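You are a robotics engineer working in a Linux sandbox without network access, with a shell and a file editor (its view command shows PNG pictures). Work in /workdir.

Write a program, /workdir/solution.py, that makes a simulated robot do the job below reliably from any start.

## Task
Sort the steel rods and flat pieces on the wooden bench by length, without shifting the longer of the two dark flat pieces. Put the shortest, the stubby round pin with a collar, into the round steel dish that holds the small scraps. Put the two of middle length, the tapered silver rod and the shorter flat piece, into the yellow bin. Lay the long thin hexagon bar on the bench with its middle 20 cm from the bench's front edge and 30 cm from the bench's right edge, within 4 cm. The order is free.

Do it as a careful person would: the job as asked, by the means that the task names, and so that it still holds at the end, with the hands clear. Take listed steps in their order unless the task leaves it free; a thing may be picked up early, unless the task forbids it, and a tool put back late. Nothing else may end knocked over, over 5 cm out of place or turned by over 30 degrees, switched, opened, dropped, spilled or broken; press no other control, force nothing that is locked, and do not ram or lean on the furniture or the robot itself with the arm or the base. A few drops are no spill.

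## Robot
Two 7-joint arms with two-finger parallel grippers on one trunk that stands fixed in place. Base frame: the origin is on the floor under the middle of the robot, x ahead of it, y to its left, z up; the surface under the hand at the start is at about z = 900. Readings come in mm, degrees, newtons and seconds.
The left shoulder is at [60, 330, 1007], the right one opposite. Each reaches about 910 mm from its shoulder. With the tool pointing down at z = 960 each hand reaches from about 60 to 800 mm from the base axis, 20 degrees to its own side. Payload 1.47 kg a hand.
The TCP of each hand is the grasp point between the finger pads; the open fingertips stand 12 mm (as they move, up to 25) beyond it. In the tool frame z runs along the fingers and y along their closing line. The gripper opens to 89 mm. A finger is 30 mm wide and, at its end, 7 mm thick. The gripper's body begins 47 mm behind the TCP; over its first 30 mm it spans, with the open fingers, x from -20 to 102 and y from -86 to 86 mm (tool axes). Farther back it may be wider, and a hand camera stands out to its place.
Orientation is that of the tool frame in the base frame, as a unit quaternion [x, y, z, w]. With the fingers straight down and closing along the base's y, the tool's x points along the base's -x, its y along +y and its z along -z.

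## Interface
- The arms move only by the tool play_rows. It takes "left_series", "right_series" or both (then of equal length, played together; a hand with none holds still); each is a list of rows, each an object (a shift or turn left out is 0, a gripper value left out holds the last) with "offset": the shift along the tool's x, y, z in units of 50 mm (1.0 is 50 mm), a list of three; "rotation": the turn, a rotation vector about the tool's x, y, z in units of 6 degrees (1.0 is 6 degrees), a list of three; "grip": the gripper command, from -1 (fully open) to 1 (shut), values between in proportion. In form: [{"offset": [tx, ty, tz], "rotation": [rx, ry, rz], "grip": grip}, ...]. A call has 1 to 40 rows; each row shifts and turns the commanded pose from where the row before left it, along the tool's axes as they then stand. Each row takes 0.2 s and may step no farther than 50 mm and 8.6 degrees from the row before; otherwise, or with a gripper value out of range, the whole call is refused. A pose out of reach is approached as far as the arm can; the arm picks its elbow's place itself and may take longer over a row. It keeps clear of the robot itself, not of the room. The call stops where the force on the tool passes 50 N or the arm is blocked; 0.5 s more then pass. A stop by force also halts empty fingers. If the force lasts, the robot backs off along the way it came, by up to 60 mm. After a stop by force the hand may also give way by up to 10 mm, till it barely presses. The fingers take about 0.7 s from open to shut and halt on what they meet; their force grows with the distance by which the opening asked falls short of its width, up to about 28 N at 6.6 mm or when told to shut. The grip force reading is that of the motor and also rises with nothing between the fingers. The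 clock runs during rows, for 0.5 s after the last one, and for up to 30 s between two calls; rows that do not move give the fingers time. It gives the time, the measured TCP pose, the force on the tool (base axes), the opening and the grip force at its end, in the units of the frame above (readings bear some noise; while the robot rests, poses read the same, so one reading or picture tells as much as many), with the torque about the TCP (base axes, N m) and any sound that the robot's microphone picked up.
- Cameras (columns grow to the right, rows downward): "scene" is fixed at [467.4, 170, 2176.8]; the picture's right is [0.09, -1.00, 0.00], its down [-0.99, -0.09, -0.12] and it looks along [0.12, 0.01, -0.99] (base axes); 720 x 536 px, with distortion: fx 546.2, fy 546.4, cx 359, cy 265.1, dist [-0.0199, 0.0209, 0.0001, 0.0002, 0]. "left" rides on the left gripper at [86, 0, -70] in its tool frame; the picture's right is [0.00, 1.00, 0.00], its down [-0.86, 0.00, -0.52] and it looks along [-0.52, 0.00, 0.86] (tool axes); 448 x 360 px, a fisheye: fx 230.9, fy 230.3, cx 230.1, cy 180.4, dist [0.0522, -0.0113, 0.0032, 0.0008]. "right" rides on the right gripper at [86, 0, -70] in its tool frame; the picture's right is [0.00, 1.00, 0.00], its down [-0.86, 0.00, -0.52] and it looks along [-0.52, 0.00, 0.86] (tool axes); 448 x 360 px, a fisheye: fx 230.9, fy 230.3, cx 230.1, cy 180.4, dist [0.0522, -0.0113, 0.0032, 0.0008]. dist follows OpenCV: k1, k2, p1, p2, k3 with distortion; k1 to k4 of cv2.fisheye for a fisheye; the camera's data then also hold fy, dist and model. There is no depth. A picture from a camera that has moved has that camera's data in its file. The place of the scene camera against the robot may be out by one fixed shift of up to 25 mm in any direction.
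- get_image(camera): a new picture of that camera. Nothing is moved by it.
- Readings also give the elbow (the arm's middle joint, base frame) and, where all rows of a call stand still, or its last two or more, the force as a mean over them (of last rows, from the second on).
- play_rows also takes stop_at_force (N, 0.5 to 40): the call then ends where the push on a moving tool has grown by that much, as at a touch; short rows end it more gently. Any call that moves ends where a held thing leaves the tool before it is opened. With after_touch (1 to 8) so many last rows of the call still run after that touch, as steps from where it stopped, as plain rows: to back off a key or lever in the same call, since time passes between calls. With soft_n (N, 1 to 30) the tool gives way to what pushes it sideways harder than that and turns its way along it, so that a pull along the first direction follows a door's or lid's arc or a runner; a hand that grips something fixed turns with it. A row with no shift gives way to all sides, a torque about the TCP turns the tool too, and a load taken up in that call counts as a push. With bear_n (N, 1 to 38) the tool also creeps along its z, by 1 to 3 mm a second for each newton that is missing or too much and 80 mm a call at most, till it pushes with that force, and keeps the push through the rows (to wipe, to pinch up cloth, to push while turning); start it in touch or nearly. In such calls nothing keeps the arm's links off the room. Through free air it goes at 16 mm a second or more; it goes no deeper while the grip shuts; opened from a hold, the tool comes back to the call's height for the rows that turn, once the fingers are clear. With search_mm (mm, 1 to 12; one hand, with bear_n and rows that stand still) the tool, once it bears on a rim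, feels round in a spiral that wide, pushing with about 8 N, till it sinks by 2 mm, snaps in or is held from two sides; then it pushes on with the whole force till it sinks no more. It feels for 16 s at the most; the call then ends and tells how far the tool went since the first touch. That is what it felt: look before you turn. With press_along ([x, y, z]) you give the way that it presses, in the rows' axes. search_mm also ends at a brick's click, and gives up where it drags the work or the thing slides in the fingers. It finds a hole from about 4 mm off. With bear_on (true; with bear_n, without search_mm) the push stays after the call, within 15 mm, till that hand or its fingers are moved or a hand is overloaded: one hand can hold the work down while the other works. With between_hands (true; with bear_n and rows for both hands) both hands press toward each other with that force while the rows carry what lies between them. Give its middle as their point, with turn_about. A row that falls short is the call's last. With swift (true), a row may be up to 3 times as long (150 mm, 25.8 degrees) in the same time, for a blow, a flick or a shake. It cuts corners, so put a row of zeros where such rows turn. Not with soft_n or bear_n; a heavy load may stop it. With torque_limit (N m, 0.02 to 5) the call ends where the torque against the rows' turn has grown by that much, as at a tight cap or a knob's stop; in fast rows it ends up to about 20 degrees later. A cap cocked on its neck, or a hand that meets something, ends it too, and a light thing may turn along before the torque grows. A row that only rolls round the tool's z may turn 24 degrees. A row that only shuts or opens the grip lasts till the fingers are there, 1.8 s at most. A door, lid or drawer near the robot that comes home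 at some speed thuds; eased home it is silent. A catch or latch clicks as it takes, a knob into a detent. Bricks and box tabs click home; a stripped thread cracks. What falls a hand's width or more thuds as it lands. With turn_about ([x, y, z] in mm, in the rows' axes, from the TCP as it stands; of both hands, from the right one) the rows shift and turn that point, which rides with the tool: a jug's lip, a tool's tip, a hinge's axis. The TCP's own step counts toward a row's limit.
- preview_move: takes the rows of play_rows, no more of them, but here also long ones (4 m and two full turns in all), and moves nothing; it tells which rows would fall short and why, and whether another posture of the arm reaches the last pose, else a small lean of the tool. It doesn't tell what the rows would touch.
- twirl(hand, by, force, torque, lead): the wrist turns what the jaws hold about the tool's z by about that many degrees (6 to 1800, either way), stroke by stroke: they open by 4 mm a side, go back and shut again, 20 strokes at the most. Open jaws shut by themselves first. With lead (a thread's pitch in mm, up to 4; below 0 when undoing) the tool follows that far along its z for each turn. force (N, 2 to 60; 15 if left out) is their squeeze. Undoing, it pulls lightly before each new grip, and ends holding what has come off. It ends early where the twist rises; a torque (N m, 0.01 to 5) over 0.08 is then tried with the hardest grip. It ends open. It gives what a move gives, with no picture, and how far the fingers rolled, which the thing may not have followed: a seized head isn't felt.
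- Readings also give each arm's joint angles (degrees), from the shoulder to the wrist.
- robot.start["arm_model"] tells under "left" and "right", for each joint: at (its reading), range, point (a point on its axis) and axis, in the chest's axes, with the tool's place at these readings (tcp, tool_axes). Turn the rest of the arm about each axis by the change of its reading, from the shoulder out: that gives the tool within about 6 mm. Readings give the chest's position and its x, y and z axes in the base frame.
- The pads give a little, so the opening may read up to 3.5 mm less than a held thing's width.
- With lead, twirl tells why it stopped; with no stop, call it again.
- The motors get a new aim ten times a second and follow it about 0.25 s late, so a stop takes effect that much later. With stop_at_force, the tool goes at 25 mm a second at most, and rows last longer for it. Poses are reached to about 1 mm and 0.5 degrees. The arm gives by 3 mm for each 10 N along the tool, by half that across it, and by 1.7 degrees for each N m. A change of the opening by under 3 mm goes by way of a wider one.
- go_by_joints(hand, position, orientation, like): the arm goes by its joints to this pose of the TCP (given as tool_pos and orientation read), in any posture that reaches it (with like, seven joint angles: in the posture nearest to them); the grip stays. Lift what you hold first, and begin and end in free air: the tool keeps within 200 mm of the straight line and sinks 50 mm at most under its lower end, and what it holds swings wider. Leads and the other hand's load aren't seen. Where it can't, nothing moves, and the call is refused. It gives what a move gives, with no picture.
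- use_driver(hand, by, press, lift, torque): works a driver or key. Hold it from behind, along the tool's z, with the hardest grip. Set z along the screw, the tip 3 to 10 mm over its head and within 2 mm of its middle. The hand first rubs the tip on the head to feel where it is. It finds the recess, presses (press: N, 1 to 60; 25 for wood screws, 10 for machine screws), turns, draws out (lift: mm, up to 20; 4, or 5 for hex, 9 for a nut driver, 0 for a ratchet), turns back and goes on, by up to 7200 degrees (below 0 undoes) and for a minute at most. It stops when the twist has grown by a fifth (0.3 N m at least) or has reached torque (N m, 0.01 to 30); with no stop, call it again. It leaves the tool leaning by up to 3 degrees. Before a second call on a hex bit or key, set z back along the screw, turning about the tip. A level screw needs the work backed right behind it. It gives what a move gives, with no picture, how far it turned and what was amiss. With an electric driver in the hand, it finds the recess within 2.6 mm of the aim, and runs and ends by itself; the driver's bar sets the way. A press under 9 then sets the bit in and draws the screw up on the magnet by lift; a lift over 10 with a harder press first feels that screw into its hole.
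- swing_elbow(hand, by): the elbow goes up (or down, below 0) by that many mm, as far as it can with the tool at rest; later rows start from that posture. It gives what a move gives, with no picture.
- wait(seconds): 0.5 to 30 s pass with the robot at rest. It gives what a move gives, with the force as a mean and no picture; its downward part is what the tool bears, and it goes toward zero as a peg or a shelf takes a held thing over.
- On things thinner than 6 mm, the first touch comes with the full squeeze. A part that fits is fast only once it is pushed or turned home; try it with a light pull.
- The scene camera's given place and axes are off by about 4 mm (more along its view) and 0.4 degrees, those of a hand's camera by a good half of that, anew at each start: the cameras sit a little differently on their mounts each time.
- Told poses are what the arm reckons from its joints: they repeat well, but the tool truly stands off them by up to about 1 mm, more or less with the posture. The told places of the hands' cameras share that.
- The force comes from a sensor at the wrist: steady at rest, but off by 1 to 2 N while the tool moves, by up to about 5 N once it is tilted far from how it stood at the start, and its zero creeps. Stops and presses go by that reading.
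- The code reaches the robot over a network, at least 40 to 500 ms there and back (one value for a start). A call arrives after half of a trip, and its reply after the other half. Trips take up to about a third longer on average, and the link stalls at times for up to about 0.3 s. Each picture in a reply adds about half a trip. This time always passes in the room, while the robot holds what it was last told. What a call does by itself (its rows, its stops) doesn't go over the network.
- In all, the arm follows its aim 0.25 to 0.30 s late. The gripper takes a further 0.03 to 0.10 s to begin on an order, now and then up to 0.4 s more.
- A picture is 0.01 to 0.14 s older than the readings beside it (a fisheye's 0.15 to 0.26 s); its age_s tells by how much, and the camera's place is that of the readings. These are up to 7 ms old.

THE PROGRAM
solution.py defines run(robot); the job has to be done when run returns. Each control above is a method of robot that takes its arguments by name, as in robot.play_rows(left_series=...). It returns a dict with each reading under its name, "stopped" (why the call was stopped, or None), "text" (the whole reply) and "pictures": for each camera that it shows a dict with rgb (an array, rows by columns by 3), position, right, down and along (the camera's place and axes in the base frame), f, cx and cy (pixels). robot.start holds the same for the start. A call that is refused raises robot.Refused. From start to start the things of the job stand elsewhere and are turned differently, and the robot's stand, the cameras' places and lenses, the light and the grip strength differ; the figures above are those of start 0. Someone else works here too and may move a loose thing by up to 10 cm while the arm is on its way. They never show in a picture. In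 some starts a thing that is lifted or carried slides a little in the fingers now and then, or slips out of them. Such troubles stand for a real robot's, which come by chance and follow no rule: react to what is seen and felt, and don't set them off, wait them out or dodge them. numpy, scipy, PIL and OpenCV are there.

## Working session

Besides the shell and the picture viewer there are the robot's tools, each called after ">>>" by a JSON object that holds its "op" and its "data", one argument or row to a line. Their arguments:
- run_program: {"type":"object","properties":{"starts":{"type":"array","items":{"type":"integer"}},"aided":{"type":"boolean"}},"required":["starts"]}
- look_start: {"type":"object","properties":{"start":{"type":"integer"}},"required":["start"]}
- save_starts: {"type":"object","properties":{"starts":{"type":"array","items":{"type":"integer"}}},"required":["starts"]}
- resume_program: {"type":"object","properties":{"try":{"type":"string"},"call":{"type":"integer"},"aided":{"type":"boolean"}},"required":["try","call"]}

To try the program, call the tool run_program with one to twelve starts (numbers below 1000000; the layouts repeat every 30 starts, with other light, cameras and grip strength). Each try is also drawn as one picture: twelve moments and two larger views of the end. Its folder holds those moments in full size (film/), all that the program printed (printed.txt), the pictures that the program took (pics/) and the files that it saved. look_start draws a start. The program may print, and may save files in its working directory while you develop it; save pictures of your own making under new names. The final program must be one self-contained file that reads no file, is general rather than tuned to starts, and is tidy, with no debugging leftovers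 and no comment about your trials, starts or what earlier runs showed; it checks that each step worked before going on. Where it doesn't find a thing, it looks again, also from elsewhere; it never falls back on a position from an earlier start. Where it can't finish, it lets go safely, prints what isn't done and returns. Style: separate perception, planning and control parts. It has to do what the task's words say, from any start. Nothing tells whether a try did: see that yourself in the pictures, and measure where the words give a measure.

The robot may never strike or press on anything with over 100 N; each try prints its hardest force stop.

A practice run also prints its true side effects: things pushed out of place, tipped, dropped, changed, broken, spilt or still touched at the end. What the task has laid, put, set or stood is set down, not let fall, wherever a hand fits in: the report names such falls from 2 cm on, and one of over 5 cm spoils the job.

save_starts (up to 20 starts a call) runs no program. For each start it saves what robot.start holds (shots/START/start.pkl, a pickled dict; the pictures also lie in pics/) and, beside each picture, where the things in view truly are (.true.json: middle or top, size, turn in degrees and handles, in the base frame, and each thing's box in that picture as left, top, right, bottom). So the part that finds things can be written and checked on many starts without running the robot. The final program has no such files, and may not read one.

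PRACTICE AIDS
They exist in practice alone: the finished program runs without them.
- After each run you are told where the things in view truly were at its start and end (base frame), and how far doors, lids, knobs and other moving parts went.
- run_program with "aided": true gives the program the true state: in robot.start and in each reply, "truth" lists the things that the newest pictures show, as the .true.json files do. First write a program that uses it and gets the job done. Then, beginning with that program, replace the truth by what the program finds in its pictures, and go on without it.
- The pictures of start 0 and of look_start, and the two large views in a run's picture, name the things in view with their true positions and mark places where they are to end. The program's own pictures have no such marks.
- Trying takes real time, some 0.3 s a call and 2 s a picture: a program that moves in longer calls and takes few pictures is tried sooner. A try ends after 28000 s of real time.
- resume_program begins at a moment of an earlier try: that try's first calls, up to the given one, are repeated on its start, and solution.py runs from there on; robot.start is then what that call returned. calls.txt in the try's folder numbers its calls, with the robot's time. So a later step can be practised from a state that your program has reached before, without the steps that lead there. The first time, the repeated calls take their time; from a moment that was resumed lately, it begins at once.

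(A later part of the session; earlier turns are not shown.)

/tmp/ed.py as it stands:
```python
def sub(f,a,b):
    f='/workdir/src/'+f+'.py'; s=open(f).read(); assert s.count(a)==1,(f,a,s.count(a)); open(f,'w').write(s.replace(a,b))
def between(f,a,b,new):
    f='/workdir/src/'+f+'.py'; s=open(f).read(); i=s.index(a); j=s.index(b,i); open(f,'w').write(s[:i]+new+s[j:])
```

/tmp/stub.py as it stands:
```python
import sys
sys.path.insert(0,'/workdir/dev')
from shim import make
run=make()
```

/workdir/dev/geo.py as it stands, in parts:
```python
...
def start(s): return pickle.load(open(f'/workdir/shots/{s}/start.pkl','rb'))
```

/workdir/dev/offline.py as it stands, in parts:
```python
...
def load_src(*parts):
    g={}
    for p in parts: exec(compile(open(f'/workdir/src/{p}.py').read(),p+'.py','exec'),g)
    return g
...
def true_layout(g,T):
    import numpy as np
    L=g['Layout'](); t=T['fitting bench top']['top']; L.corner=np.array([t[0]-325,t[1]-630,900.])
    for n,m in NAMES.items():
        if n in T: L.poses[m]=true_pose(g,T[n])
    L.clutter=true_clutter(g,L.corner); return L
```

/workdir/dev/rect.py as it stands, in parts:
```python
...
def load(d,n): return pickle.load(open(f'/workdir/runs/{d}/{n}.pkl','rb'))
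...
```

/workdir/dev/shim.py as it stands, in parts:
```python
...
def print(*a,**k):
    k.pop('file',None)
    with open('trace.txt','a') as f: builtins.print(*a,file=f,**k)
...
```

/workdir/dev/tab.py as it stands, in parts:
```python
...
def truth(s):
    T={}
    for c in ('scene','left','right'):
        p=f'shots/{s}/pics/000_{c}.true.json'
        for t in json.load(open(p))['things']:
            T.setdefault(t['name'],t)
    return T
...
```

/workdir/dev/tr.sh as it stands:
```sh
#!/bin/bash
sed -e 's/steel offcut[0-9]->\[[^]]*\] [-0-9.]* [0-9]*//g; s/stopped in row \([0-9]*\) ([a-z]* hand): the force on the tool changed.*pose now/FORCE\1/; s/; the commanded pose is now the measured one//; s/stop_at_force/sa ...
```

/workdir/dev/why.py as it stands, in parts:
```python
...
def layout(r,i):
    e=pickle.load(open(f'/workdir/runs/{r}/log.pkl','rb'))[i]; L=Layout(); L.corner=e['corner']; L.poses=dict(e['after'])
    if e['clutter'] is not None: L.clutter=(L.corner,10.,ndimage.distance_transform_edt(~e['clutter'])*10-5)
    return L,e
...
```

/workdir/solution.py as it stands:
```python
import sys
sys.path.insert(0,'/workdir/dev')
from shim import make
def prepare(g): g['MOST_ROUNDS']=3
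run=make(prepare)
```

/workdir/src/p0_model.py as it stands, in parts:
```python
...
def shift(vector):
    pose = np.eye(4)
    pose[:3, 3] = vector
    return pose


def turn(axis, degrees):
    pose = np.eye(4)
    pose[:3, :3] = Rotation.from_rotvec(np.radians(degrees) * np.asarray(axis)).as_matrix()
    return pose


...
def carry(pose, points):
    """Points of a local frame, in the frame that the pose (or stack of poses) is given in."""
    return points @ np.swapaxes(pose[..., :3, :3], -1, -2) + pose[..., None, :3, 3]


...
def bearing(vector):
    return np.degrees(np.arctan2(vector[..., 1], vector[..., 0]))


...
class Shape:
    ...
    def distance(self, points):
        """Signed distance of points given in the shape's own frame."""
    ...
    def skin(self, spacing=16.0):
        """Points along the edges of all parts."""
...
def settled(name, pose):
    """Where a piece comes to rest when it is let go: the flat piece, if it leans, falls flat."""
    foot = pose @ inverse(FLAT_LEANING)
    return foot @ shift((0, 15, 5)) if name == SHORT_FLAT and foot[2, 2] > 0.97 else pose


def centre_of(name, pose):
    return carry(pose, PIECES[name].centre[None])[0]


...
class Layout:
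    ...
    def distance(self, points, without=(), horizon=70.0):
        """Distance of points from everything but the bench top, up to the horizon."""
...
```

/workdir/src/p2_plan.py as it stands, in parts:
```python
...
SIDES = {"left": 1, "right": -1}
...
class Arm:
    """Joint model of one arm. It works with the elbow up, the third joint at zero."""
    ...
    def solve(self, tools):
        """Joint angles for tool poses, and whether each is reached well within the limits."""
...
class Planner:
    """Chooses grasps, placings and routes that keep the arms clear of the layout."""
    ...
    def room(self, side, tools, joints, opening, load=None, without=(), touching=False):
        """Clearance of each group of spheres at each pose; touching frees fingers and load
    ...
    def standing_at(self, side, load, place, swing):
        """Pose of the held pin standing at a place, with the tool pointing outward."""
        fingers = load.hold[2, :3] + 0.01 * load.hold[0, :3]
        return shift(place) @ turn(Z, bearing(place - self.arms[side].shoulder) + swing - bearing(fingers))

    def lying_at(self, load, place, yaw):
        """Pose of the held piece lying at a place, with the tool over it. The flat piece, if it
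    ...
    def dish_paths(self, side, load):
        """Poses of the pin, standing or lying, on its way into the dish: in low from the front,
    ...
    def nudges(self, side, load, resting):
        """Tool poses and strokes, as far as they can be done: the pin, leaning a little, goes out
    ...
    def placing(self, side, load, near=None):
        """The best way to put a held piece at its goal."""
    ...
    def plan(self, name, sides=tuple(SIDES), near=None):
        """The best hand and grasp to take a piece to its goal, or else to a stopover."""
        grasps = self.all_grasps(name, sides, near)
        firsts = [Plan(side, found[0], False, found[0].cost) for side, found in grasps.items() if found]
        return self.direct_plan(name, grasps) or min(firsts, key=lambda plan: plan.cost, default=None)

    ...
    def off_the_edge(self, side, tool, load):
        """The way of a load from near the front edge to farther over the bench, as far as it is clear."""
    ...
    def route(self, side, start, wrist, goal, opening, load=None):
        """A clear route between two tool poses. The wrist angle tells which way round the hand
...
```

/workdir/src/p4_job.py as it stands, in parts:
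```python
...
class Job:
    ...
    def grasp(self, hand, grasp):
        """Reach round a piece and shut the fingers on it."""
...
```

View /workdir/v/m.png

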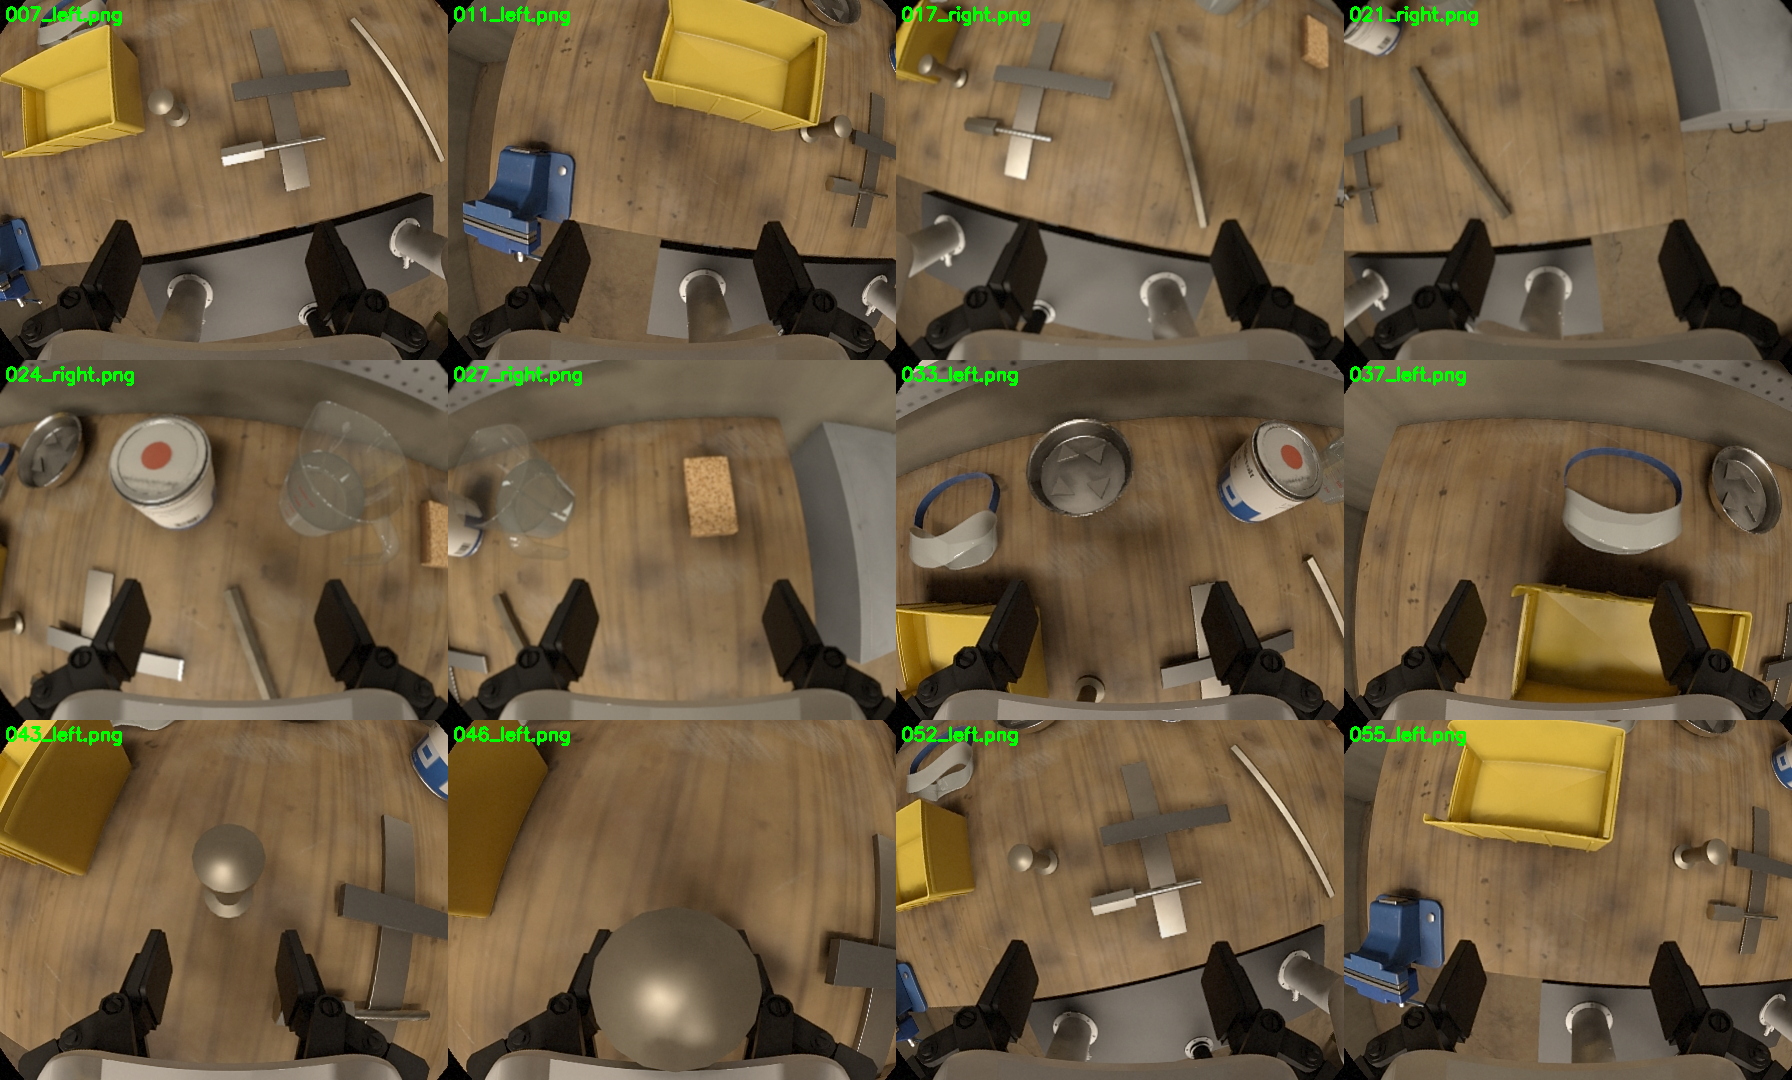

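```bash
cd /workdir; cat > dev/mc.py <<'E'
"""mc.py PART MODE: planner feasibility with perception noise (n) or a moved thing (m)."""
import sys; sys.path.insert(0,'/workdir/dev')
from offline import *; import numpy as np
np.set_printoptions(suppress=True,precision=0,linewidth=170)
g=load_src('p0_model','p1_perception','p2_plan'); globals().update(g)
part,mode,count=int(sys.argv[1]),sys.argv[2],int(sys.argv[3]); names=[globals()[a] for a in sys.argv[4].split(',')]
starts=[int(a) for a in sys.argv[5:]] or list(range(30))
for s in starts[part::2]:
  d=start(s); arms={h:Arm(d,h) for h in SIDES}; rng=np.random.default_rng(s)
  for k in range(count):
    L=true_layout(g,truth(s)); P=Planner(arms,L); out=[]; t=time.time(); note=''
    if mode!='n':
        m=globals()[mode]; old=L.poses[m]
        for _ in range(50):
            a=rng.uniform(0,6.3); v=rng.uniform(50,100)*np.array([np.cos(a),np.sin(a),0]); p=shift(v)@old; sk=carry(p,SHAPES[m].skin()); sk[:,2]=np.maximum(sk[:,2],905)
            if L.distance(sk,without=(m,)).min()>15 and sk[:,0].min()>L.corner[0]+10: L.poses[m]=p; note=f'{mode} {v[:2]}'; break
    for n in L.poses: L.poses[n]=shift(np.r_[rng.normal(1,2.5),rng.normal(0,2),0])@L.poses[n]
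    for n in names:
      for k in range(3):
        p=P.plan(n)
        if p is None: out.append(f'{n[:3]} NONE'); break
        del L.poses[n]; T=p.grasp.tool; up=shift(40*Z)@T
        pl=(P.placing if p.final else P.stopover)(p.side,p.grasp.load,up)
        if pl is None: out.append(f'{n[:3]} NOPLACE'); break
        e=P.off_the_edge(p.side,up,p.grasp.load); up=e[-1] if len(e) else up
        r=P.route(p.side,up,arms[p.side].solve(up[None])[0][0,6],pl.path[0],p.grasp.load.width,p.grasp.load)
        L.poses[n]=settled(n,pl.path[-1]@p.grasp.load.hold)
        off=f" off{np.linalg.norm((centre_of(n,L.poses[n])-L.poses[DISH][:3,3])[:2]):.0f}" if n==PIN and p.final else ''
        out.append(f"{n[:3]} {p.side[0]}{'' if p.final else ' RELAY'} g{p.grasp.cost:.1f} p{pl.cost:.1f} t{np.degrees(np.arccos(-T[2,2])):.0f}{off} "+('NOROUTE' if r is None else ''))
        if p.final: break
      else: out.append('STUCK')
    print(s,note,' | '.join(out),f'{time.time()-t:.0f}s',flush=True)
E
cat > dev/mc.sh <<'E'
#!/bin/bash
export OMP_NUM_THREADS=1 OPENBLAS_NUM_THREADS=1; cd /workdir
python dev/mc.py 0 "$@" > /tmp/m0 2>&1 & python dev/mc.py 1 "$@" > /tmp/m1 2>&1; wait; cat /tmp/m0 /tmp/m1 | sort -n -s -k1,1 > /tmp/mc.txt
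E
chmod +x dev/mc.sh; time dev/mc.sh n 3 PIN; cat /tmp/mc.txt
```

```text
0  col l g1.6 p1.9 t40 off0  1s
0  col l g1.6 p1.8 t40 off0  1s
0  col l g1.6 p1.8 t40 off0  1s
1  col l g1.8 p1.2 t40 off0  2s
1  col l g1.8 p1.2 t40 off0  2s
1  col l g1.8 p1.2 t40 off0  2s
2  col l g1.0 p2.3 t45 off0  2s
2  col l g1.6 p3.3 t50 off0  2s
2  col l g1.0 p2.5 t45 off0  2s
3  col r g1.3 p1.6 t40 off0  2s
3  col r g1.3 p1.8 t40 off0  2s
3  col r g1.3 p1.7 t40 off0  2s
4  col l g1.3 p0.9 t40 off0  1s
4  col l g1.5 p0.9 t40 off0  1s
4  col l g1.3 p0.9 t40 off0  1s
5  col l g1.6 p1.4 t40 off0  1s
5  col l g1.6 p1.3 t40 off0  1s
5  col l g1.6 p1.7 t40 off0  1s
6  col l g1.3 p1.9 t40 off0  1s
6  col l g1.3 p1.9 t40 off0  1s
6  col l g1.3 p1.9 t40 off0  2s
7  col l RELAY g1.0 p4.3 t20  | col l g1.5 p1.8 t40 off0  4s
7  col l RELAY g1.0 p4.3 t20  | col l g1.4 p1.6 t40 off0  5s
7  col l RELAY g1.0 p4.3 t20  | col l g1.4 p1.8 t40 off0  4s
8  col r g0.5 p1.3 t45 off0  1s
8  col r g0.5 p1.2 t45 off0  1s
8  col r g0.5 p1.3 t45 off0  1s
9  col l g1.1 p3.0 t45 off0  1s
9  col l g1.0 p3.2 t45 off0  1s
9  col l g1.0 p3.1 t45 off0  1s
10  col l g1.2 p1.5 t40 off0  2s
10  col l g1.1 p1.5 t40 off0  1s
10  col l g1.1 p1.4 t40 off0  1s
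11  col l g1.5 p2.1 t45 off0  1s
11  col l g1.5 p2.0 t45 off0  1s
11  col l g1.5 p2.1 t45 off0  1s
12  col r g0.7 p0.8 t40 off0  1s
12  col r g0.7 p0.9 t40 off0  1s
12  col r g0.8 p0.8 t40 off0  1s
13  col l g1.2 p2.0 t40 off0  1s
13  col l g1.2 p2.0 t40 off0  1s
13  col l g1.2 p2.0 t40 off0  2s
14  col l g1.6 p2.0 t40 off0  1s
14  col l g1.6 p2.0 t40 off0  1s
14  col l g1.6 p2.0 t40 off0  1s
15  col r g0.8 p1.8 t40 off0  1s
15  col r g0.8 p1.8 t40 off0  1s
15  col r g0.8 p1.7 t40 off0  2s
16  col l g0.8 p1.8 t40 off0  1s
16  col l g0.8 p1.8 t40 off0  1s
16  col l g0.8 p1.8 t40 off0  1s
17  col l g1.4 p1.0 t40 off0  2s
17  col l g1.4 p1.0 t40 off0  1s
17  col l g1.4 p1.0 t40 off0  1s
18  col l g0.6 p0.9 t40 off0  1s
18  col l g0.6 p0.9 t40 off0  1s
18  col l g0.7 p0.9 t40 off0  1s
19  col r g1.7 p1.6 t50 off0  1s
19  col r g1.1 p1.3 t45 off0  1s
19  col r g1.7 p1.5 t50 off0  1s
20  col r g0.5 p1.8 t45 off0  1s
20  col r g0.5 p1.7 t45 off0  1s
20  col r g0.5 p1.9 t45 off0  1s
21  col r g0.8 p1.7 t50 off0  1s
21  col l g1.2 p1.9 t40 off0  1s
21  col l g1.2 p1.9 t40 off0  1s
22  col l g1.6 p1.9 t40 off0  1s
22  col l g1.6 p1.9 t40 off0  1s
22  col l g1.6 p1.9 t40 off0  1s
23  col l g1.3 p3.3 t50 off0  2s
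23  col l g1.8 p4.6 t55 off0  2s
23  col l g1.8 p4.7 t55 off0  1s
24  col r g0.3 p3.0 t45 off0  1s
24  col r g0.3 p2.6 t45 off0  1s
24  col r g0.3 p2.6 t45 off0  1s
25  col l g0.8 p1.9 t40 off0  1s
25  col l g0.8 p1.8 t40 off0  1s
25  col l g0.8 p1.9 t40 off0  1s
26  col l g0.9 p1.0 t40 off0  1s
26  col l g1.1 p1.1 t40 off0  1s
26  col l g1.2 p1.0 t40 off0  1s
27  col l g2.1 p7.7 t55 off0  2s
27  col l g1.8 p7.2 t50 off0  2s
27  col r RELAY g0.7 p1.4 t45  | col r RELAY g0.7 p1.4 t45  | col r RELAY g0.7 p1.4 t45  | STUCK 25s
28  col l g1.5 p1.9 t40 off0  2s
28  col l g1.5 p1.9 t40 off0  2s
28  col l g1.6 p1.9 t40 off0  2s
29  col l g1.3 p1.6 t40 off0  1s
29  col l g1.3 p1.6 t40 off0  1s
29  col l g1.2 p1.7 t40 off0  1s
real	1m34.968s
user	2m29.458s
sys	0m1.697s
```

```bash
cd /workdir; PYTHONPATH=/tmp python - <<'E'
from ed import *
between('p2_plan','    def dish_paths(self, side, load):','    def nudges(self, side, load, resting):','''    def dish_paths(self, side, load):
        """Poses of the pin, standing or lying, on its way into the dish: in low from the front,
        because of the shelf. It stands short of the middle only if that is hard to reach."""
        floor = self.layout.poses[DISH][:3, 3] + DISH_FLOOR * Z
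        over = DISH_RIM - DISH_FLOOR + 10
        for swing in (0, -8, 8, -16, 16, -25, 25):
            outward = bearing(floor - self.arms[side].shoulder) + swing
            inward = -turn(Z, outward)[:3, 0]
            standing = self.standing_at(side, load, floor, swing)
            lying = self.lying_at(load, floor, outward + 180 * (load.hold[2, 2] < 0))
            ways = [(standing, short, [(max(15, short), 21), (short, 18)]) for short in (0, 9, 18, 27)]
            for rest, short, inside in [*ways, (lying, 0, [(0, over), (0, 20)])]:
                stages = [(115, over + 5), (75, over), (34, over), *inside, (short, 0)]
                yield [shift(back * inward + up * Z) @ rest for back, up in stages], (swing / 25) ** 2 + short / 3

''')
E
grep -n "def between" -A8 /tmp/ed.py; grep -n "def nudges" -B3 src/p2_plan.py; time dev/mc.sh n 12 PIN 27 23; cat /tmp/mc.txt; OMP_NUM_THREADS=1 python - <<'E'
import sys; sys.path.insert(0,'dev')
from why import *
L,e=layout('023_start57',1); d=start(27); P=Planner({h:Arm(d,h) for h in SIDES},L); t=time.time(); p=P.plan(PIN); print(p.side,p.final,p.cost,time.time()-t)
pl=P.placing(p.side,p.grasp.load); print(pl.cost,(pl.path[-1]@p.grasp.load.hold)[:3,3],L.poses[DISH][:3,3], P.room(p.side,pl.path,P.arms[p.side].solve(pl.path)[0],25,p.grasp.load,touching=True).min(0))
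E
```

```text
3:def between(f,a,b,new):
4-    f='/workdir/src/'+f+'.py'; s=open(f).read(); i=s.index(a); j=s.index(b,i); open(f,'w').write(s[:i]+new+s[j:])
307-                stages = [(115, over + 5), (75, over), (34, over), *inside, (short, 0)]
308-                yield [shift(back * inward + up * Z) @ rest for back, up in stages], (swing / 25) ** 2 + short / 3
309-
310:    def nudges(self, side, load, resting):
23  col l g1.3 p3.3 t50 off0  2s
23  col l g1.8 p4.6 t55 off0  2s
23  col l g1.8 p4.7 t55 off0  2s
23  col l g1.3 p2.8 t50 off0  2s
23  col l g1.4 p3.1 t50 off0  2s
23  col l g1.4 p3.7 t50 off0  2s
23  col l g1.3 p3.1 t50 off0  2s
23  col l g1.4 p2.8 t50 off0  2s
23  col l g1.8 p4.6 t55 off0  2s
23  col l g1.3 p2.8 t50 off0  3s
23  col l g1.3 p3.2 t50 off0  2s
23  col l g1.4 p2.8 t50 off0  2s
27  col l g1.7 p7.8 t45 off9  4s
27  col l g1.8 p7.2 t50 off0  3s
27  col l g1.8 p8.9 t45 off9  2s
27  col l g1.8 p9.6 t50 off9  2s
27  col l g1.7 p8.2 t45 off9  2s
27  col l g1.9 p10.0 t50 off9  2s
27  col l g1.7 p8.6 t45 off9  3s
27  col l g1.8 p8.9 t45 off9  3s
27  col l g1.7 p10.7 t45 off18  2s
27  col l g1.7 p8.5 t45 off9  2s
27  col l g1.7 p10.7 t45 off18  2s
27  col l g1.7 p8.8 t45 off9  2s
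left True 11.127751452959762 1.8489644527435303
9.276556624285064 [895.2  57.2 914. ] [904.2  56.9 900. ] [23.6 23.7 10.9  4.9 10. ]
real	0m31.849s
user	0m58.289s
sys	0m0.650s
```

```bash
cd /workdir; time dev/mc.sh DISH 3 PIN; grep -cE "" /tmp/mc.txt; grep -E "STUCK|NONE|NOPLACE|NOROUTE|off[1-9]" /tmp/mc.txt
```

```text
90
23 DISH [ 13. -57.] col l g1.8 p9.6 t55 off18  3s
27 DISH [  2. -63.] col r g2.2 p7.7 t60 off9  3s
real	1m16.513s
user	2m19.914s
sys	0m1.680s
```

```bash
cd /workdir; time timeout 570 dev/mc.sh BIN 2 PIN,SHORT_FLAT,ROD; grep -cE "" /tmp/mc.txt; grep -E "STUCK|NONE|NOPLACE|NOROUTE|off[1-9]" /tmp/mc.txt
```

```text
62
  out.append(f"{n[:3]} {p.side[0]}{'' if p.final else ' RELAY'} g{p.grasp.cost:.1f} p{pl.cost:.1f} t{np.degrees(np.arccos(-T[2,2])):.0f}{off} "+('NOROUTE' if r is None else ''))
27 BIN [-20. -62.] col l RELAY g1.7 p2.8 t20  | col l g1.9 p10.4 t45 off18  | sho l g2.3 p5.3 t14  | tap l g1.0 p2.7 t7  21s
27 BIN [  2. -63.] col r RELAY g1.1 p2.7 t20  | col l g1.9 p7.9 t45 off9  | sho l g0.4 p5.3 t14  | tap l g4.1 p2.7 t7  22s
28 BIN [-87. -19.] col r g2.2 p10.3 t55 off18  | sho l g0.0 p5.4 t0  | tap l g0.0 p2.5 t0  6s
real	2m59.768s
user	4m58.545s
sys	0m1.350s
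```

```bash
cd /workdir; for m in PIN ROD HEX_BAR; do timeout 190 dev/mc.sh $m 2 $m; grep -cE "" /tmp/mc.txt; grep -E "STUCK|NONE|NOPLACE|NOROUTE|off[1-9]" /tmp/mc.txt; done
```

```text
60
27 PIN [48. 46.] col r g2.4 p15.3 t65 off27  2s
27 PIN [ 19. -70.] col l g1.4 p8.6 t45 off9  2s
62
  out.append(f"{n[:3]} {p.side[0]}{'' if p.final else ' RELAY'} g{p.grasp.cost:.1f} p{pl.cost:.1f} t{np.degrees(np.arccos(-T[2,2])):.0f}{off} "+('NOROUTE' if r is None else ''))
25 ROD [26. 42.] tap NONE 0s
60
```

View /workdir/runs/022_start49/film.png

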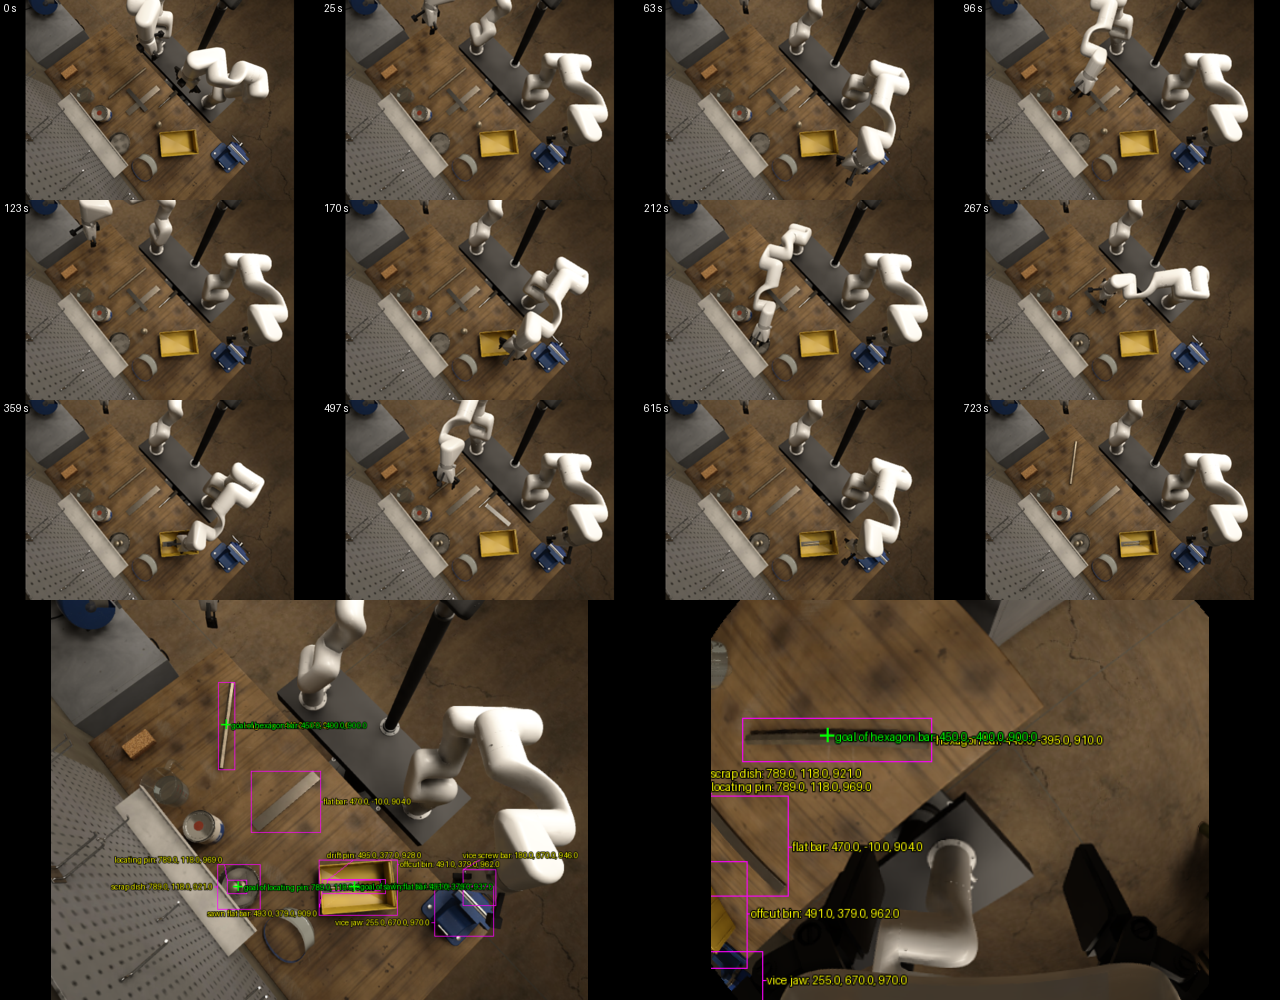

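```bash
cd /workdir; cp /tmp/stub.py solution.py
```

```text
(no output)
```

>>> {"op": "run_program", "data": {
  "starts": [57,87,117,147,83,113],
  "aided": true
}}

```text
start 57: the program ran to its end; ended at 573 s after 307 calls; force stops 0; side effects: none; picture: runs/024_start57/film.png
truly, at the start (base frame, mm): locating pin middle [647.0, 102.0, 955.0], turned 73.0 degrees; scrap dish middle [901.0, 57.0, 921.0], turned 109.0 degrees; drift pin middle [431.0, -194.0, 914.0], turned -177.0 degrees; offcut bin middle [613.0, 289.0, 962.0], turned 25.0 degrees; sawn flat bar middle [603.0, -91.0, 912.0], turned -90.0 degrees; hexagon bar middle [570.0, -240.0, 910.0], turned -180.0 degrees; fitting bench top top [675.0, -120.0, 900.0], turned -90.0 degrees; flat bar middle [570.0, -60.0, 904.0], turned -180.0 degrees
truly, at the end (base frame, mm): locating pin middle [941.0, 52.0, 947.0], turned 73.0 degrees; scrap dish middle [901.0, 57.0, 921.0], turned 109.0 degrees; drift pin middle [611.0, 294.0, 928.0], turned 114.0 degrees; offcut bin middle [613.0, 289.0, 962.0], turned 25.0 degrees; sawn flat bar middle [614.0, 289.0, 909.0], turned -65.0 degrees; hexagon bar middle [545.0, -446.0, 910.0], turned 135.0 degrees; fitting bench top top [675.0, -120.0, 900.0], turned -90.0 degrees; flat bar middle [570.0, -60.0, 904.0], turned 180.0 degrees; vice jaw middle [355.0, 620.0, 970.0], slid to -0.0 (shut 0.0, open 80.0); vice screw bar middle [280.0, 620.0, 946.0], turned to -0.0 degrees (shut 0.0, open 200.0)
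truly, parts that move: vice jaw slides from 0 (shut) to 80 (open) mm: -0 at the start, -0 to -0 on the way, -0 at the end; vice screw bar turns from 0 (shut) to 200 (open) degrees: -0 at the start, -0 to -0 on the way, -0 at the end
PLAN shorter flat piece left final 4.87 tilt 14
PLAN tapered rod left final 4.82 tilt 7
PLAN hexagon bar right final 0.0 tilt 0
PLAN collared pin left final 10.81 tilt 50
Looking again: the collared pin is not seen as it was set down.
Not done: the collared pin was not seen at its goal.
Done: the shorter flat piece is at its goal.
Done: the tapered rod is at its goal.
Done: the hexagon bar is at its goal.

start 87: the program ran to its end; ended at 712 s after 401 calls; force stops 0; side effects: none; picture: runs/024_start87/film.png
truly, at the start (base frame, mm): locating pin middle [647.0, 102.0, 955.0], turned 73.0 degrees; scrap dish middle [901.0, 57.0, 921.0], turned 109.0 degrees; drift pin middle [431.0, -194.0, 914.0], turned -177.0 degrees; offcut bin middle [613.0, 289.0, 962.0], turned 25.0 degrees; sawn flat bar middle [602.0, -91.0, 912.0], turned -90.0 degrees; hexagon bar middle [570.0, -240.0, 910.0], turned 180.0 degrees; fitting bench top top [675.0, -120.0, 900.0], turned -90.0 degrees; flat bar middle [570.0, -60.0, 904.0], turned 180.0 degrees
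truly, at the end (base frame, mm): locating pin middle [906.0, 57.0, 973.0], turned 29.0 degrees; scrap dish middle [901.0, 57.0, 921.0], turned 109.0 degrees; drift pin middle [611.0, 291.0, 928.0], turned 114.0 degrees; offcut bin middle [614.0, 289.0, 962.0], turned 24.0 degrees; sawn flat bar middle [616.0, 289.0, 909.0], turned -66.0 degrees; hexagon bar middle [546.0, -443.0, 910.0], turned -135.0 degrees; fitting bench top top [675.0, -120.0, 900.0], turned -90.0 degrees; flat bar middle [570.0, -60.0, 904.0], turned 180.0 degrees; vice jaw middle [355.0, 620.0, 970.0], slid to -0.0 (shut 0.0, open 80.0); vice screw bar middle [280.0, 620.0, 946.0], turned to -0.0 degrees (shut 0.0, open 200.0)
truly, parts that move: vice jaw slides from 0 (shut) to 80 (open) mm: -0 at the start, -0 to -0 on the way, -0 at the end; vice screw bar turns from 0 (shut) to 200 (open) degrees: -0 at the start, -0 to -0 on the way, -0 at the end
PLAN shorter flat piece left final 5.0 tilt 14
PLAN tapered rod left final 4.65 tilt 7
Looking again: the tapered rod does not sit well in the fingers.
PLAN tapered rod left final 1.65 tilt 0
Looking again: the tapered rod is not where it was.
PLAN tapered rod left final 1.65 tilt 0
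PLAN hexagon bar right final 0.0 tilt 0
PLAN collared pin left final 9.83 tilt 45
Looking again: the collared pin is not seen as it was set down.
Not done: the collared pin was not seen at its goal.
Done: the shorter flat piece is at its goal.
Done: the tapered rod is at its goal.
Done: the hexagon bar is at its goal.

start 117: the program ran to its end; ended at 428 s after 234 calls; force stops 0; side effects: none; picture: runs/024_start117/film.png
truly, at the start (base frame, mm): locating pin middle [647.0, 102.0, 955.0], turned 73.0 degrees; scrap dish middle [901.0, 57.0, 921.0], turned 109.0 degrees; drift pin middle [431.0, -194.0, 914.0], turned -177.0 degrees; offcut bin middle [613.0, 289.0, 962.0], turned 25.0 degrees; sawn flat bar middle [602.0, -91.0, 912.0], turned -90.0 degrees; hexagon bar middle [570.0, -240.0, 910.0], turned 180.0 degrees; fitting bench top top [675.0, -120.0, 900.0], turned -90.0 degrees; flat bar middle [570.0, -60.0, 904.0], turned 180.0 degrees
truly, at the end (base frame, mm): locating pin middle [903.0, 58.0, 969.0], turned 29.0 degrees; scrap dish middle [901.0, 57.0, 921.0], turned 109.0 degrees; drift pin middle [603.0, 371.0, 928.0], turned 114.0 degrees; offcut bin middle [604.0, 368.0, 962.0], turned 24.0 degrees; sawn flat bar middle [607.0, 370.0, 909.0], turned -66.0 degrees; hexagon bar middle [549.0, -447.0, 910.0], turned -135.0 degrees; fitting bench top top [675.0, -120.0, 900.0], turned -90.0 degrees; flat bar middle [570.0, -60.0, 904.0], turned 180.0 degrees; vice jaw middle [355.0, 620.0, 970.0], slid to -0.0 (shut 0.0, open 80.0); vice screw bar middle [280.0, 620.0, 946.0], turned to -0.0 degrees (shut 0.0, open 200.0)
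truly, parts that move: vice jaw slides from 0 (shut) to 80 (open) mm: -0 at the start, -0 to -0 on the way, -0 at the end; vice screw bar turns from 0 (shut) to 200 (open) degrees: -0 at the start, -0 to -0 on the way, -0 at the end
PLAN shorter flat piece left final 4.91 tilt 14
Looking again: the yellow bin is not where it was.
PLAN collared pin left final 4.56 tilt 55
PLAN shorter flat piece left final 4.02 tilt 0
PLAN tapered rod left final 3.68 tilt 7
PLAN hexagon bar right final 0.0 tilt 0
Done: the collared pin is at its goal.
Done: the shorter flat piece is at its goal.
Done: the tapered rod is at its goal.
Done: the hexagon bar is at its goal.

start 147: the program ran to its end; ended at 744 s after 401 calls; force stops 0; side effects: none; picture: runs/024_start147/film.png
truly, at the start (base frame, mm): locating pin middle [647.0, 102.0, 955.0], turned 73.0 degrees; scrap dish middle [901.0, 57.0, 921.0], turned 109.0 degrees; drift pin middle [431.0, -194.0, 914.0], turned -177.0 degrees; offcut bin middle [613.0, 289.0, 962.0], turned 25.0 degrees; sawn flat bar middle [603.0, -91.0, 912.0], turned -90.0 degrees; hexagon bar middle [570.0, -240.0, 910.0], turned -180.0 degrees; fitting bench top top [675.0, -120.0, 900.0], turned -90.0 degrees; flat bar middle [570.0, -60.0, 904.0], turned -180.0 degrees
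truly, at the end (base frame, mm): locating pin middle [906.0, 59.0, 973.0], turned 34.0 degrees; scrap dish middle [901.0, 57.0, 921.0], turned 109.0 degrees; drift pin middle [612.0, 289.0, 928.0], turned 114.0 degrees; offcut bin middle [612.0, 290.0, 962.0], turned 25.0 degrees; sawn flat bar middle [612.0, 292.0, 909.0], turned -65.0 degrees; hexagon bar middle [546.0, -443.0, 910.0], turned -135.0 degrees; fitting bench top top [675.0, -120.0, 900.0], turned -90.0 degrees; flat bar middle [570.0, -60.0, 904.0], turned -180.0 degrees; vice jaw middle [355.0, 620.0, 970.0], slid to -0.0 (shut 0.0, open 80.0); vice screw bar middle [280.0, 620.0, 946.0], turned to -0.0 degrees (shut 0.0, open 200.0)
truly, parts that move: vice jaw slides from 0 (shut) to 80 (open) mm: -0 at the start, -0 to -0 on the way, -0 at the end; vice screw bar turns from 0 (shut) to 200 (open) degrees: -0 at the start, -0 to -0 on the way, -0 at the end
PLAN shorter flat piece left final 4.93 tilt 14
Looking again: the shorter flat piece has slipped from the fingers.
PLAN shorter flat piece left final 4.99 tilt 14
PLAN tapered rod left final 4.99 tilt 7
Looking again: the tapered rod has slipped from the fingers.
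PLAN tapered rod left final 1.73 tilt 0
PLAN hexagon bar right final 0.0 tilt 0
PLAN collared pin left final 8.79 tilt 45
Looking again: the collared pin is not seen as it was set down.
Not done: the collared pin was not seen at its goal.
Done: the shorter flat piece is at its goal.
Done: the tapered rod is at its goal.
Done: the hexagon bar is at its goal.

start 83: the program ran to its end; ended at 136 s after 78 calls; force stops 0; side effects: none; picture: runs/024_start83/film.png
truly, at the start (base frame, mm): locating pin middle [769.0, 152.0, 955.0], turned 86.0 degrees; scrap dish middle [933.0, 196.0, 921.0], turned 179.0 degrees; drift pin middle [504.0, -89.0, 914.0], turned 179.0 degrees; offcut bin middle [581.0, 432.0, 962.0], turned -37.0 degrees; sawn flat bar middle [653.0, 9.0, 912.0], turned -90.0 degrees; hexagon bar middle [620.0, -140.0, 910.0], turned 180.0 degrees; fitting bench top top [725.0, -20.0, 900.0], turned -90.0 degrees; flat bar middle [620.0, 40.0, 904.0], turned 180.0 degrees; vice jaw middle [405.0, 720.0, 970.0], slid to -0.0 (shut 0.0, open 80.0); vice screw bar middle [330.0, 720.0, 946.0], turned to -0.0 degrees (shut 0.0, open 200.0)
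truly, at the end (base frame, mm): locating pin middle [808.0, 317.0, 920.0], turned 112.0 degrees; scrap dish middle [941.0, 194.0, 921.0], turned -178.0 degrees; drift pin middle [504.0, -89.0, 914.0], turned 179.0 degrees; offcut bin middle [581.0, 432.0, 962.0], turned -37.0 degrees; sawn flat bar middle [653.0, 9.0, 912.0], turned -90.0 degrees; hexagon bar middle [620.0, -140.0, 910.0], turned 180.0 degrees; fitting bench top top [725.0, -20.0, 900.0], turned -90.0 degrees; flat bar middle [620.0, 40.0, 904.0], turned 180.0 degrees; steel offcut middle [917.0, 217.0, 918.0], turned -108.0 degrees; steel offcut middle [917.0, 171.0, 918.0], turned 32.0 degrees; steel offcut middle [969.0, 171.0, 918.0], turned -38.0 degrees; steel offcut middle [964.0, 218.0, 918.0], turned -178.0 degrees; safety goggles middle [914.0, 408.0, 937.0], turned -86.0 degrees; tin of primer middle [900.0, -60.0, 958.0], turned 180.0 degrees; lid middle [900.0, -60.0, 1019.0], turned 180.0 degrees
truly, parts that move: vice jaw slides from 0 (shut) to 80 (open) mm: -0 at the start, -0 to -0 on the way, -0 at the end; vice screw bar turns from 0 (shut) to 200 (open) degrees: -0 at the start, -0 to -0 on the way, -0 at the end
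PLAN collared pin left final 4.11 tilt 50
Looking again: something is in the way of the collared pin.
Looking again: the left hand has no clear way.
Looking again: the left hand has no clear way.
Looking again: the left hand has no clear way.
Looking again: the left hand has no clear way.
The left hand stays where it is: the left hand has no clear way.
Not done: the collared pin was not seen at its goal.
Not done: the shorter flat piece was not seen at its goal.
Not done: the tapered rod was not seen at its goal.
Not done: the hexagon bar was not seen at its goal.

start 113: the program ran to its end; ended at 384 s after 222 calls; force stops 0; side effects: none; picture: runs/024_start113/film.png
truly, at the start (base frame, mm): locating pin middle [769.0, 152.0, 955.0], turned 86.0 degrees; scrap dish middle [933.0, 196.0, 921.0], turned 179.0 degrees; drift pin middle [504.0, -89.0, 914.0], turned 179.0 degrees; offcut bin middle [581.0, 432.0, 962.0], turned -37.0 degrees; sawn flat bar middle [653.0, 9.0, 912.0], turned -90.0 degrees; hexagon bar middle [620.0, -140.0, 910.0], turned 180.0 degrees; fitting bench top top [725.0, -20.0, 900.0], turned -90.0 degrees; flat bar middle [620.0, 40.0, 904.0], turned 180.0 degrees
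truly, at the end (base frame, mm): locating pin middle [932.0, 196.0, 969.0], turned 126.0 degrees; scrap dish middle [933.0, 196.0, 921.0], turned 179.0 degrees; drift pin middle [593.0, 431.0, 928.0], turned 54.0 degrees; offcut bin middle [587.0, 431.0, 962.0], turned -36.0 degrees; sawn flat bar middle [591.0, 430.0, 909.0], turned -126.0 degrees; hexagon bar middle [596.0, -350.0, 910.0], turned -135.0 degrees; fitting bench top top [725.0, -20.0, 900.0], turned -90.0 degrees; flat bar middle [620.0, 40.0, 904.0], turned 180.0 degrees; vice screw bar middle [330.0, 720.0, 946.0], turned to -0.0 degrees (shut 0.0, open 200.0); vice jaw middle [405.0, 720.0, 970.0], slid to -0.0 (shut 0.0, open 80.0)
truly, parts that move: vice screw bar turns from 0 (shut) to 200 (open) degrees: -0 at the start, -0 to -0 on the way, -0 at the end; vice jaw slides from 0 (shut) to 80 (open) mm: -0 at the start, -0 to -0 on the way, -0 at the end
PLAN collared pin left final 3.63 tilt 50
PLAN shorter flat piece left final 4.72 tilt 7
PLAN tapered rod left final 1.89 tilt 7
Looking again: the tapered rod has slipped from the fingers.
PLAN tapered rod left final 1.95 tilt 0
PLAN hexagon bar right final 0.0 tilt 0
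Done: the collared pin is at its goal.
Done: the shorter flat piece is at its goal.
Done: the tapered rod is at its goal.
Done: the hexagon bar is at its goal.
```

```bash
cd /workdir; dev/tr.sh 024_start83 230 | sed -n '/PLAN collared/,$p'
```

```text
PLAN collared pin left final 4.11 tilt 50
  #42 t79.1 go_by l n0  p[752.1, 363, 1069.7] w88.8 F[-0.1, 0, 0.2] q[  0  17  -1  94 -18  32  22] 
  #43 t80.7 go_by l n0  p[715.8, 258.7, 1033.9] w88.8 F[0, -0.7, 0.5] q[ 11  13  -2 106 -44  28  56] 
  #44 t82.3 go_by l n0  p[654.3, 153.6, 994.1] w88.8 F[0.1, -0.4, -0.2] q[ 22   8  -3 118 -70  24  89] 
  #45 t83.4 play_ l n2  p[703, 139.2, 994.5] w88.8 F[-0.3, -0.2, 0.1] q[ 21  17  -2 106 -65  25  84] 
  #46 t84.7 play_ l n1  p[702.8, 139.5, 994.2] w58.0 F[-0.2, -0.3, 0] q[ 21  17  -2 106 -65  25  84] 
  #47 picture left
    [2] confirm 0.2s True collare [770. 152. 954.] -172/0 s0.65 err[ 0.8 -0.  -0. ]
  #48 t90.4 play_ l n17 {'saf': 4.0} p[762.6, 150.5, 942.9] w58.0 F[0, -0.4, 0.1] q[ 17  31  -2  95 -68  21  85] 
  #49 picture left
    [3] confirm 0.1s True collare [769. 152. 955.] -172/0 s0.77 err[-0.3  0.3  0.3]
  #50 t92.2 play_ l n1  p[762.3, 150.3, 942.7] w24.0 F[0.1, -0.3, 0.1] q[ 17  31  -2  95 -68  21  85] 
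  #51 t94.2 play_ l n6  p[763, 151.3, 982.7] w23.6 F[0.3, -0.5, -4.2] q[ 16  27   1  94 -62  24  78]  locating pin->[770, 152, 960] 92.0 20
  #52 picture left
    [4] in_hand 0.5s [-28.1  -0.   33.4] was [-28.1  -0.   33.4] collare [770. 153. 994.] 65/0 s0.20 err[ 1.4  0.8 34.7]
    weight 4.20 lever [16.7 -2.4] expected [7.4 1.5]
  #53 t96.3 play_ l n2  p[783.5, 166.7, 985.9] w23.6 F[-0.1, -0.5, -4.3] q[  8  30   6  92 -54  19  62]  locating pin->[790, 167, 963] 86.0 22
  #54 t97.8 play_ l n3  p[811.4, 197.4, 999.7] w23.6 F[-0.1, -0.4, -4.7] q[  0  33  11  88 -49  14  49]  locating pin->[819, 197, 977] 81.0 20
  #55 picture left
    [5] in_hand 0.4s [-28.1  -0.   33.4] was [-28.1  -0.   33.4] collare [ 819.  197. 1011.] 165/0 s0.31 err[-0.1 -0.7 34.7]
    [6] in_place 0.0s True scrap d [933. 197. 921.] -0/0 s0.66 err[0.4 1.1 0. ]
  #56 t99.6 play_ l n1  p[810.5, 198.8, 999.6] w23.6 F[-0.1, -0.4, -4.4] q[  0  32  11  88 -49  14  49] 
  #57 t102.3 play_ l n25 {'saf': 4.0} p[849.8, 198, 994.7] w23.6 F[0, -0.7, -4] q[  0  41  13  76 -45  17  43] FORCE10 l locating pin->[857, 198, 972] 80.0 20 scrap dish->[937, 195, 921] -179.0 0    
  #58 t103.5 wait l n0  p[848.8, 198.7, 995.2] w23.6 F[0.1, -0.2, -4.6] q[  0  41  13  77 -45  17  43] 
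  #59 t106.0 play_ l n5  p[811.2, 197.8, 1000.3] w23.6 F[-0.1, -0.3, -4.6] q[  0  33  10  88 -48  14  48]  locating pin->[818, 197, 978] 81.0 20
  #60 picture left
    [7] in_hand 0.5s [-28.1  -0.   33.4] was [-28.1  -0.   33.4] collare [ 819.  198. 1012.] 165/0 s0.30 err[-0.3 -0.3 34.3]
    [8] in_place 0.0s True scrap d [936. 195. 921.] -0/0 s0.70 err[-0.6  0.3  0. ]
  #61 t108.0 play_ l n1  p[814, 197, 1001.4] w23.6 F[0.2, -0.3, -4.5] q[  0  33  10  87 -47  14  48] 
  #62 t110.7 play_ l n23 {'saf': 4.0} p[853.5, 196.1, 996.4] w23.6 F[-0.1, -0.5, -4.5] q[  0  42  13  75 -44  18  42] FORCE10 l locating pin->[861, 196, 974] 81.0 20 
  #63 t111.8 wait l n0  p[854.5, 196.4, 996.8] w23.6 F[-0.2, -0.4, -4.6] q[  0  42  13  75 -44  18  42] 
  #64 t113.6 play_ l n5  p[814.5, 197.6, 999.9] w23.6 F[-0.2, 0.2, -4.8] q[  0  33  10  88 -46  14  46]  locating pin->[822, 197, 977] 80.0 20
  #65 picture left
    [9] in_hand 0.4s [-28.1  -0.   33.4] was [-28.1  -0.   33.4] collare [ 822.  197. 1011.] 15/0 s0.32 err[ 0.   0.5 33.9]
    [10] in_place 0.0s True scrap d [939. 195. 921.] -0/0 s0.68 err[-0.5 -0.1  0. ]
  #66 t115.5 play_ l n1  p[816.4, 196.2, 1000.3] w23.6 F[-0.2, -0.3, -4.4] q[  0  34  10  87 -46  14  46] 
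  #67 t118.2 play_ l n23 {'saf': 4.0} p[856.4, 195.8, 995.7] w23.6 F[-0.6, -0.5, -4.2] q[  0  42  13  74 -43  18  40] FORCE10 l locating pin->[864, 195, 973] 80.0 20
  #68 t119.4 wait l n0  p[856.3, 196.3, 995.1] w23.6 F[-0.2, -0.3, -4.5] q[  0  42  13  74 -43  18  40] 
  #69 t121.2 play_ l n5  p[816.1, 196.4, 999.7] w23.6 F[0, -0.3, -4.4] q[  2  34   9  87 -46  14  47]  locating pin->[823, 196, 977] 81.0 21
Looking again: something is in the way of the collared pin.
  #70 t124.5 play_ l n5  p[816, 195.1, 987.6] w23.6 F[-0.2, -0.4, -4.4] q[ 14  35  -2  82 -52  26  68]  locating pin->[823, 197, 965] 96.0 21
  #71 picture left
    [11] in_hand 0.4s [-28.1  -0.   33.4] was [-28.1  -0.   33.4] collare [823. 197. 999.] 6/0 s0.32 err[ 0.3  0.1 34.6]
  #72 t128.2 play_ l n7 {'saf': 4.0} p[816.5, 194.4, 981.5] w23.6 F[0, 0.2, -2.4] q[ 15  36  -3  82 -53  25  70] FORCE4 li locating pin->[823, 196, 959] 96.0 20
  #73 t129.4 wait l n0  p[816.6, 194.5, 981.5] w23.6 F[-0.3, -0.2, -2.9] q[ 15  36  -3  82 -53  25  70] 
  #74 t130.5 play_ l n1  p[816.1, 194.4, 988.1] w23.6 F[-0.3, -0.6, -4.3] q[ 14  35  -2  82 -52  25  68]  locating pin->[823, 196, 965] 96.0 21
  #75 t132.2 play_ l n30 {'saf': 2.5} p[816.1, 194.2, 981.4] w23.6 F[0.3, -0.5, -2.5] q[ 15  36  -3  83 -52  24  69] FORCE5 li locating pin->[823, 196, 959] 96.0 21
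  #76 t133.3 wait l n0  p[816.1, 194.3, 981.4] w23.6 F[0.1, -0.6, -2.9] q[ 15  36  -3  83 -52  24  69] 
  #77 t134.8 play_ l n1  p[816.1, 194.3, 981.4] w27.2 F[-0.2, -0.3, 0.2] q[ 15  36  -3  83 -52  24  69]  locating pin->[843, 255, 921] -61.0 92
  #78 t135.9 play_ l n1  p[816.1, 194.3, 981.3] w37.2 F[-0.1, -0.4, 0] q[ 15  36  -3  83 -52  24  69]  locating pin->[808, 317, 920] 112.0 92 safety goggles->[914, 408, 937] -86.0 1
Looking again: the left hand has no clear way.
Looking again: the left hand has no clear way.
Looking again: the left hand has no clear way.
Looking again: the left hand has no clear way.
The left hand stays where it is: the left hand has no clear way.
Not done: the collared pin was not seen at its goal.
Not done: the shorter flat piece was not seen at its goal.
Not done: the tapered rod was not seen at its goal.
Not done: the hexagon bar was not seen at its goal.
```

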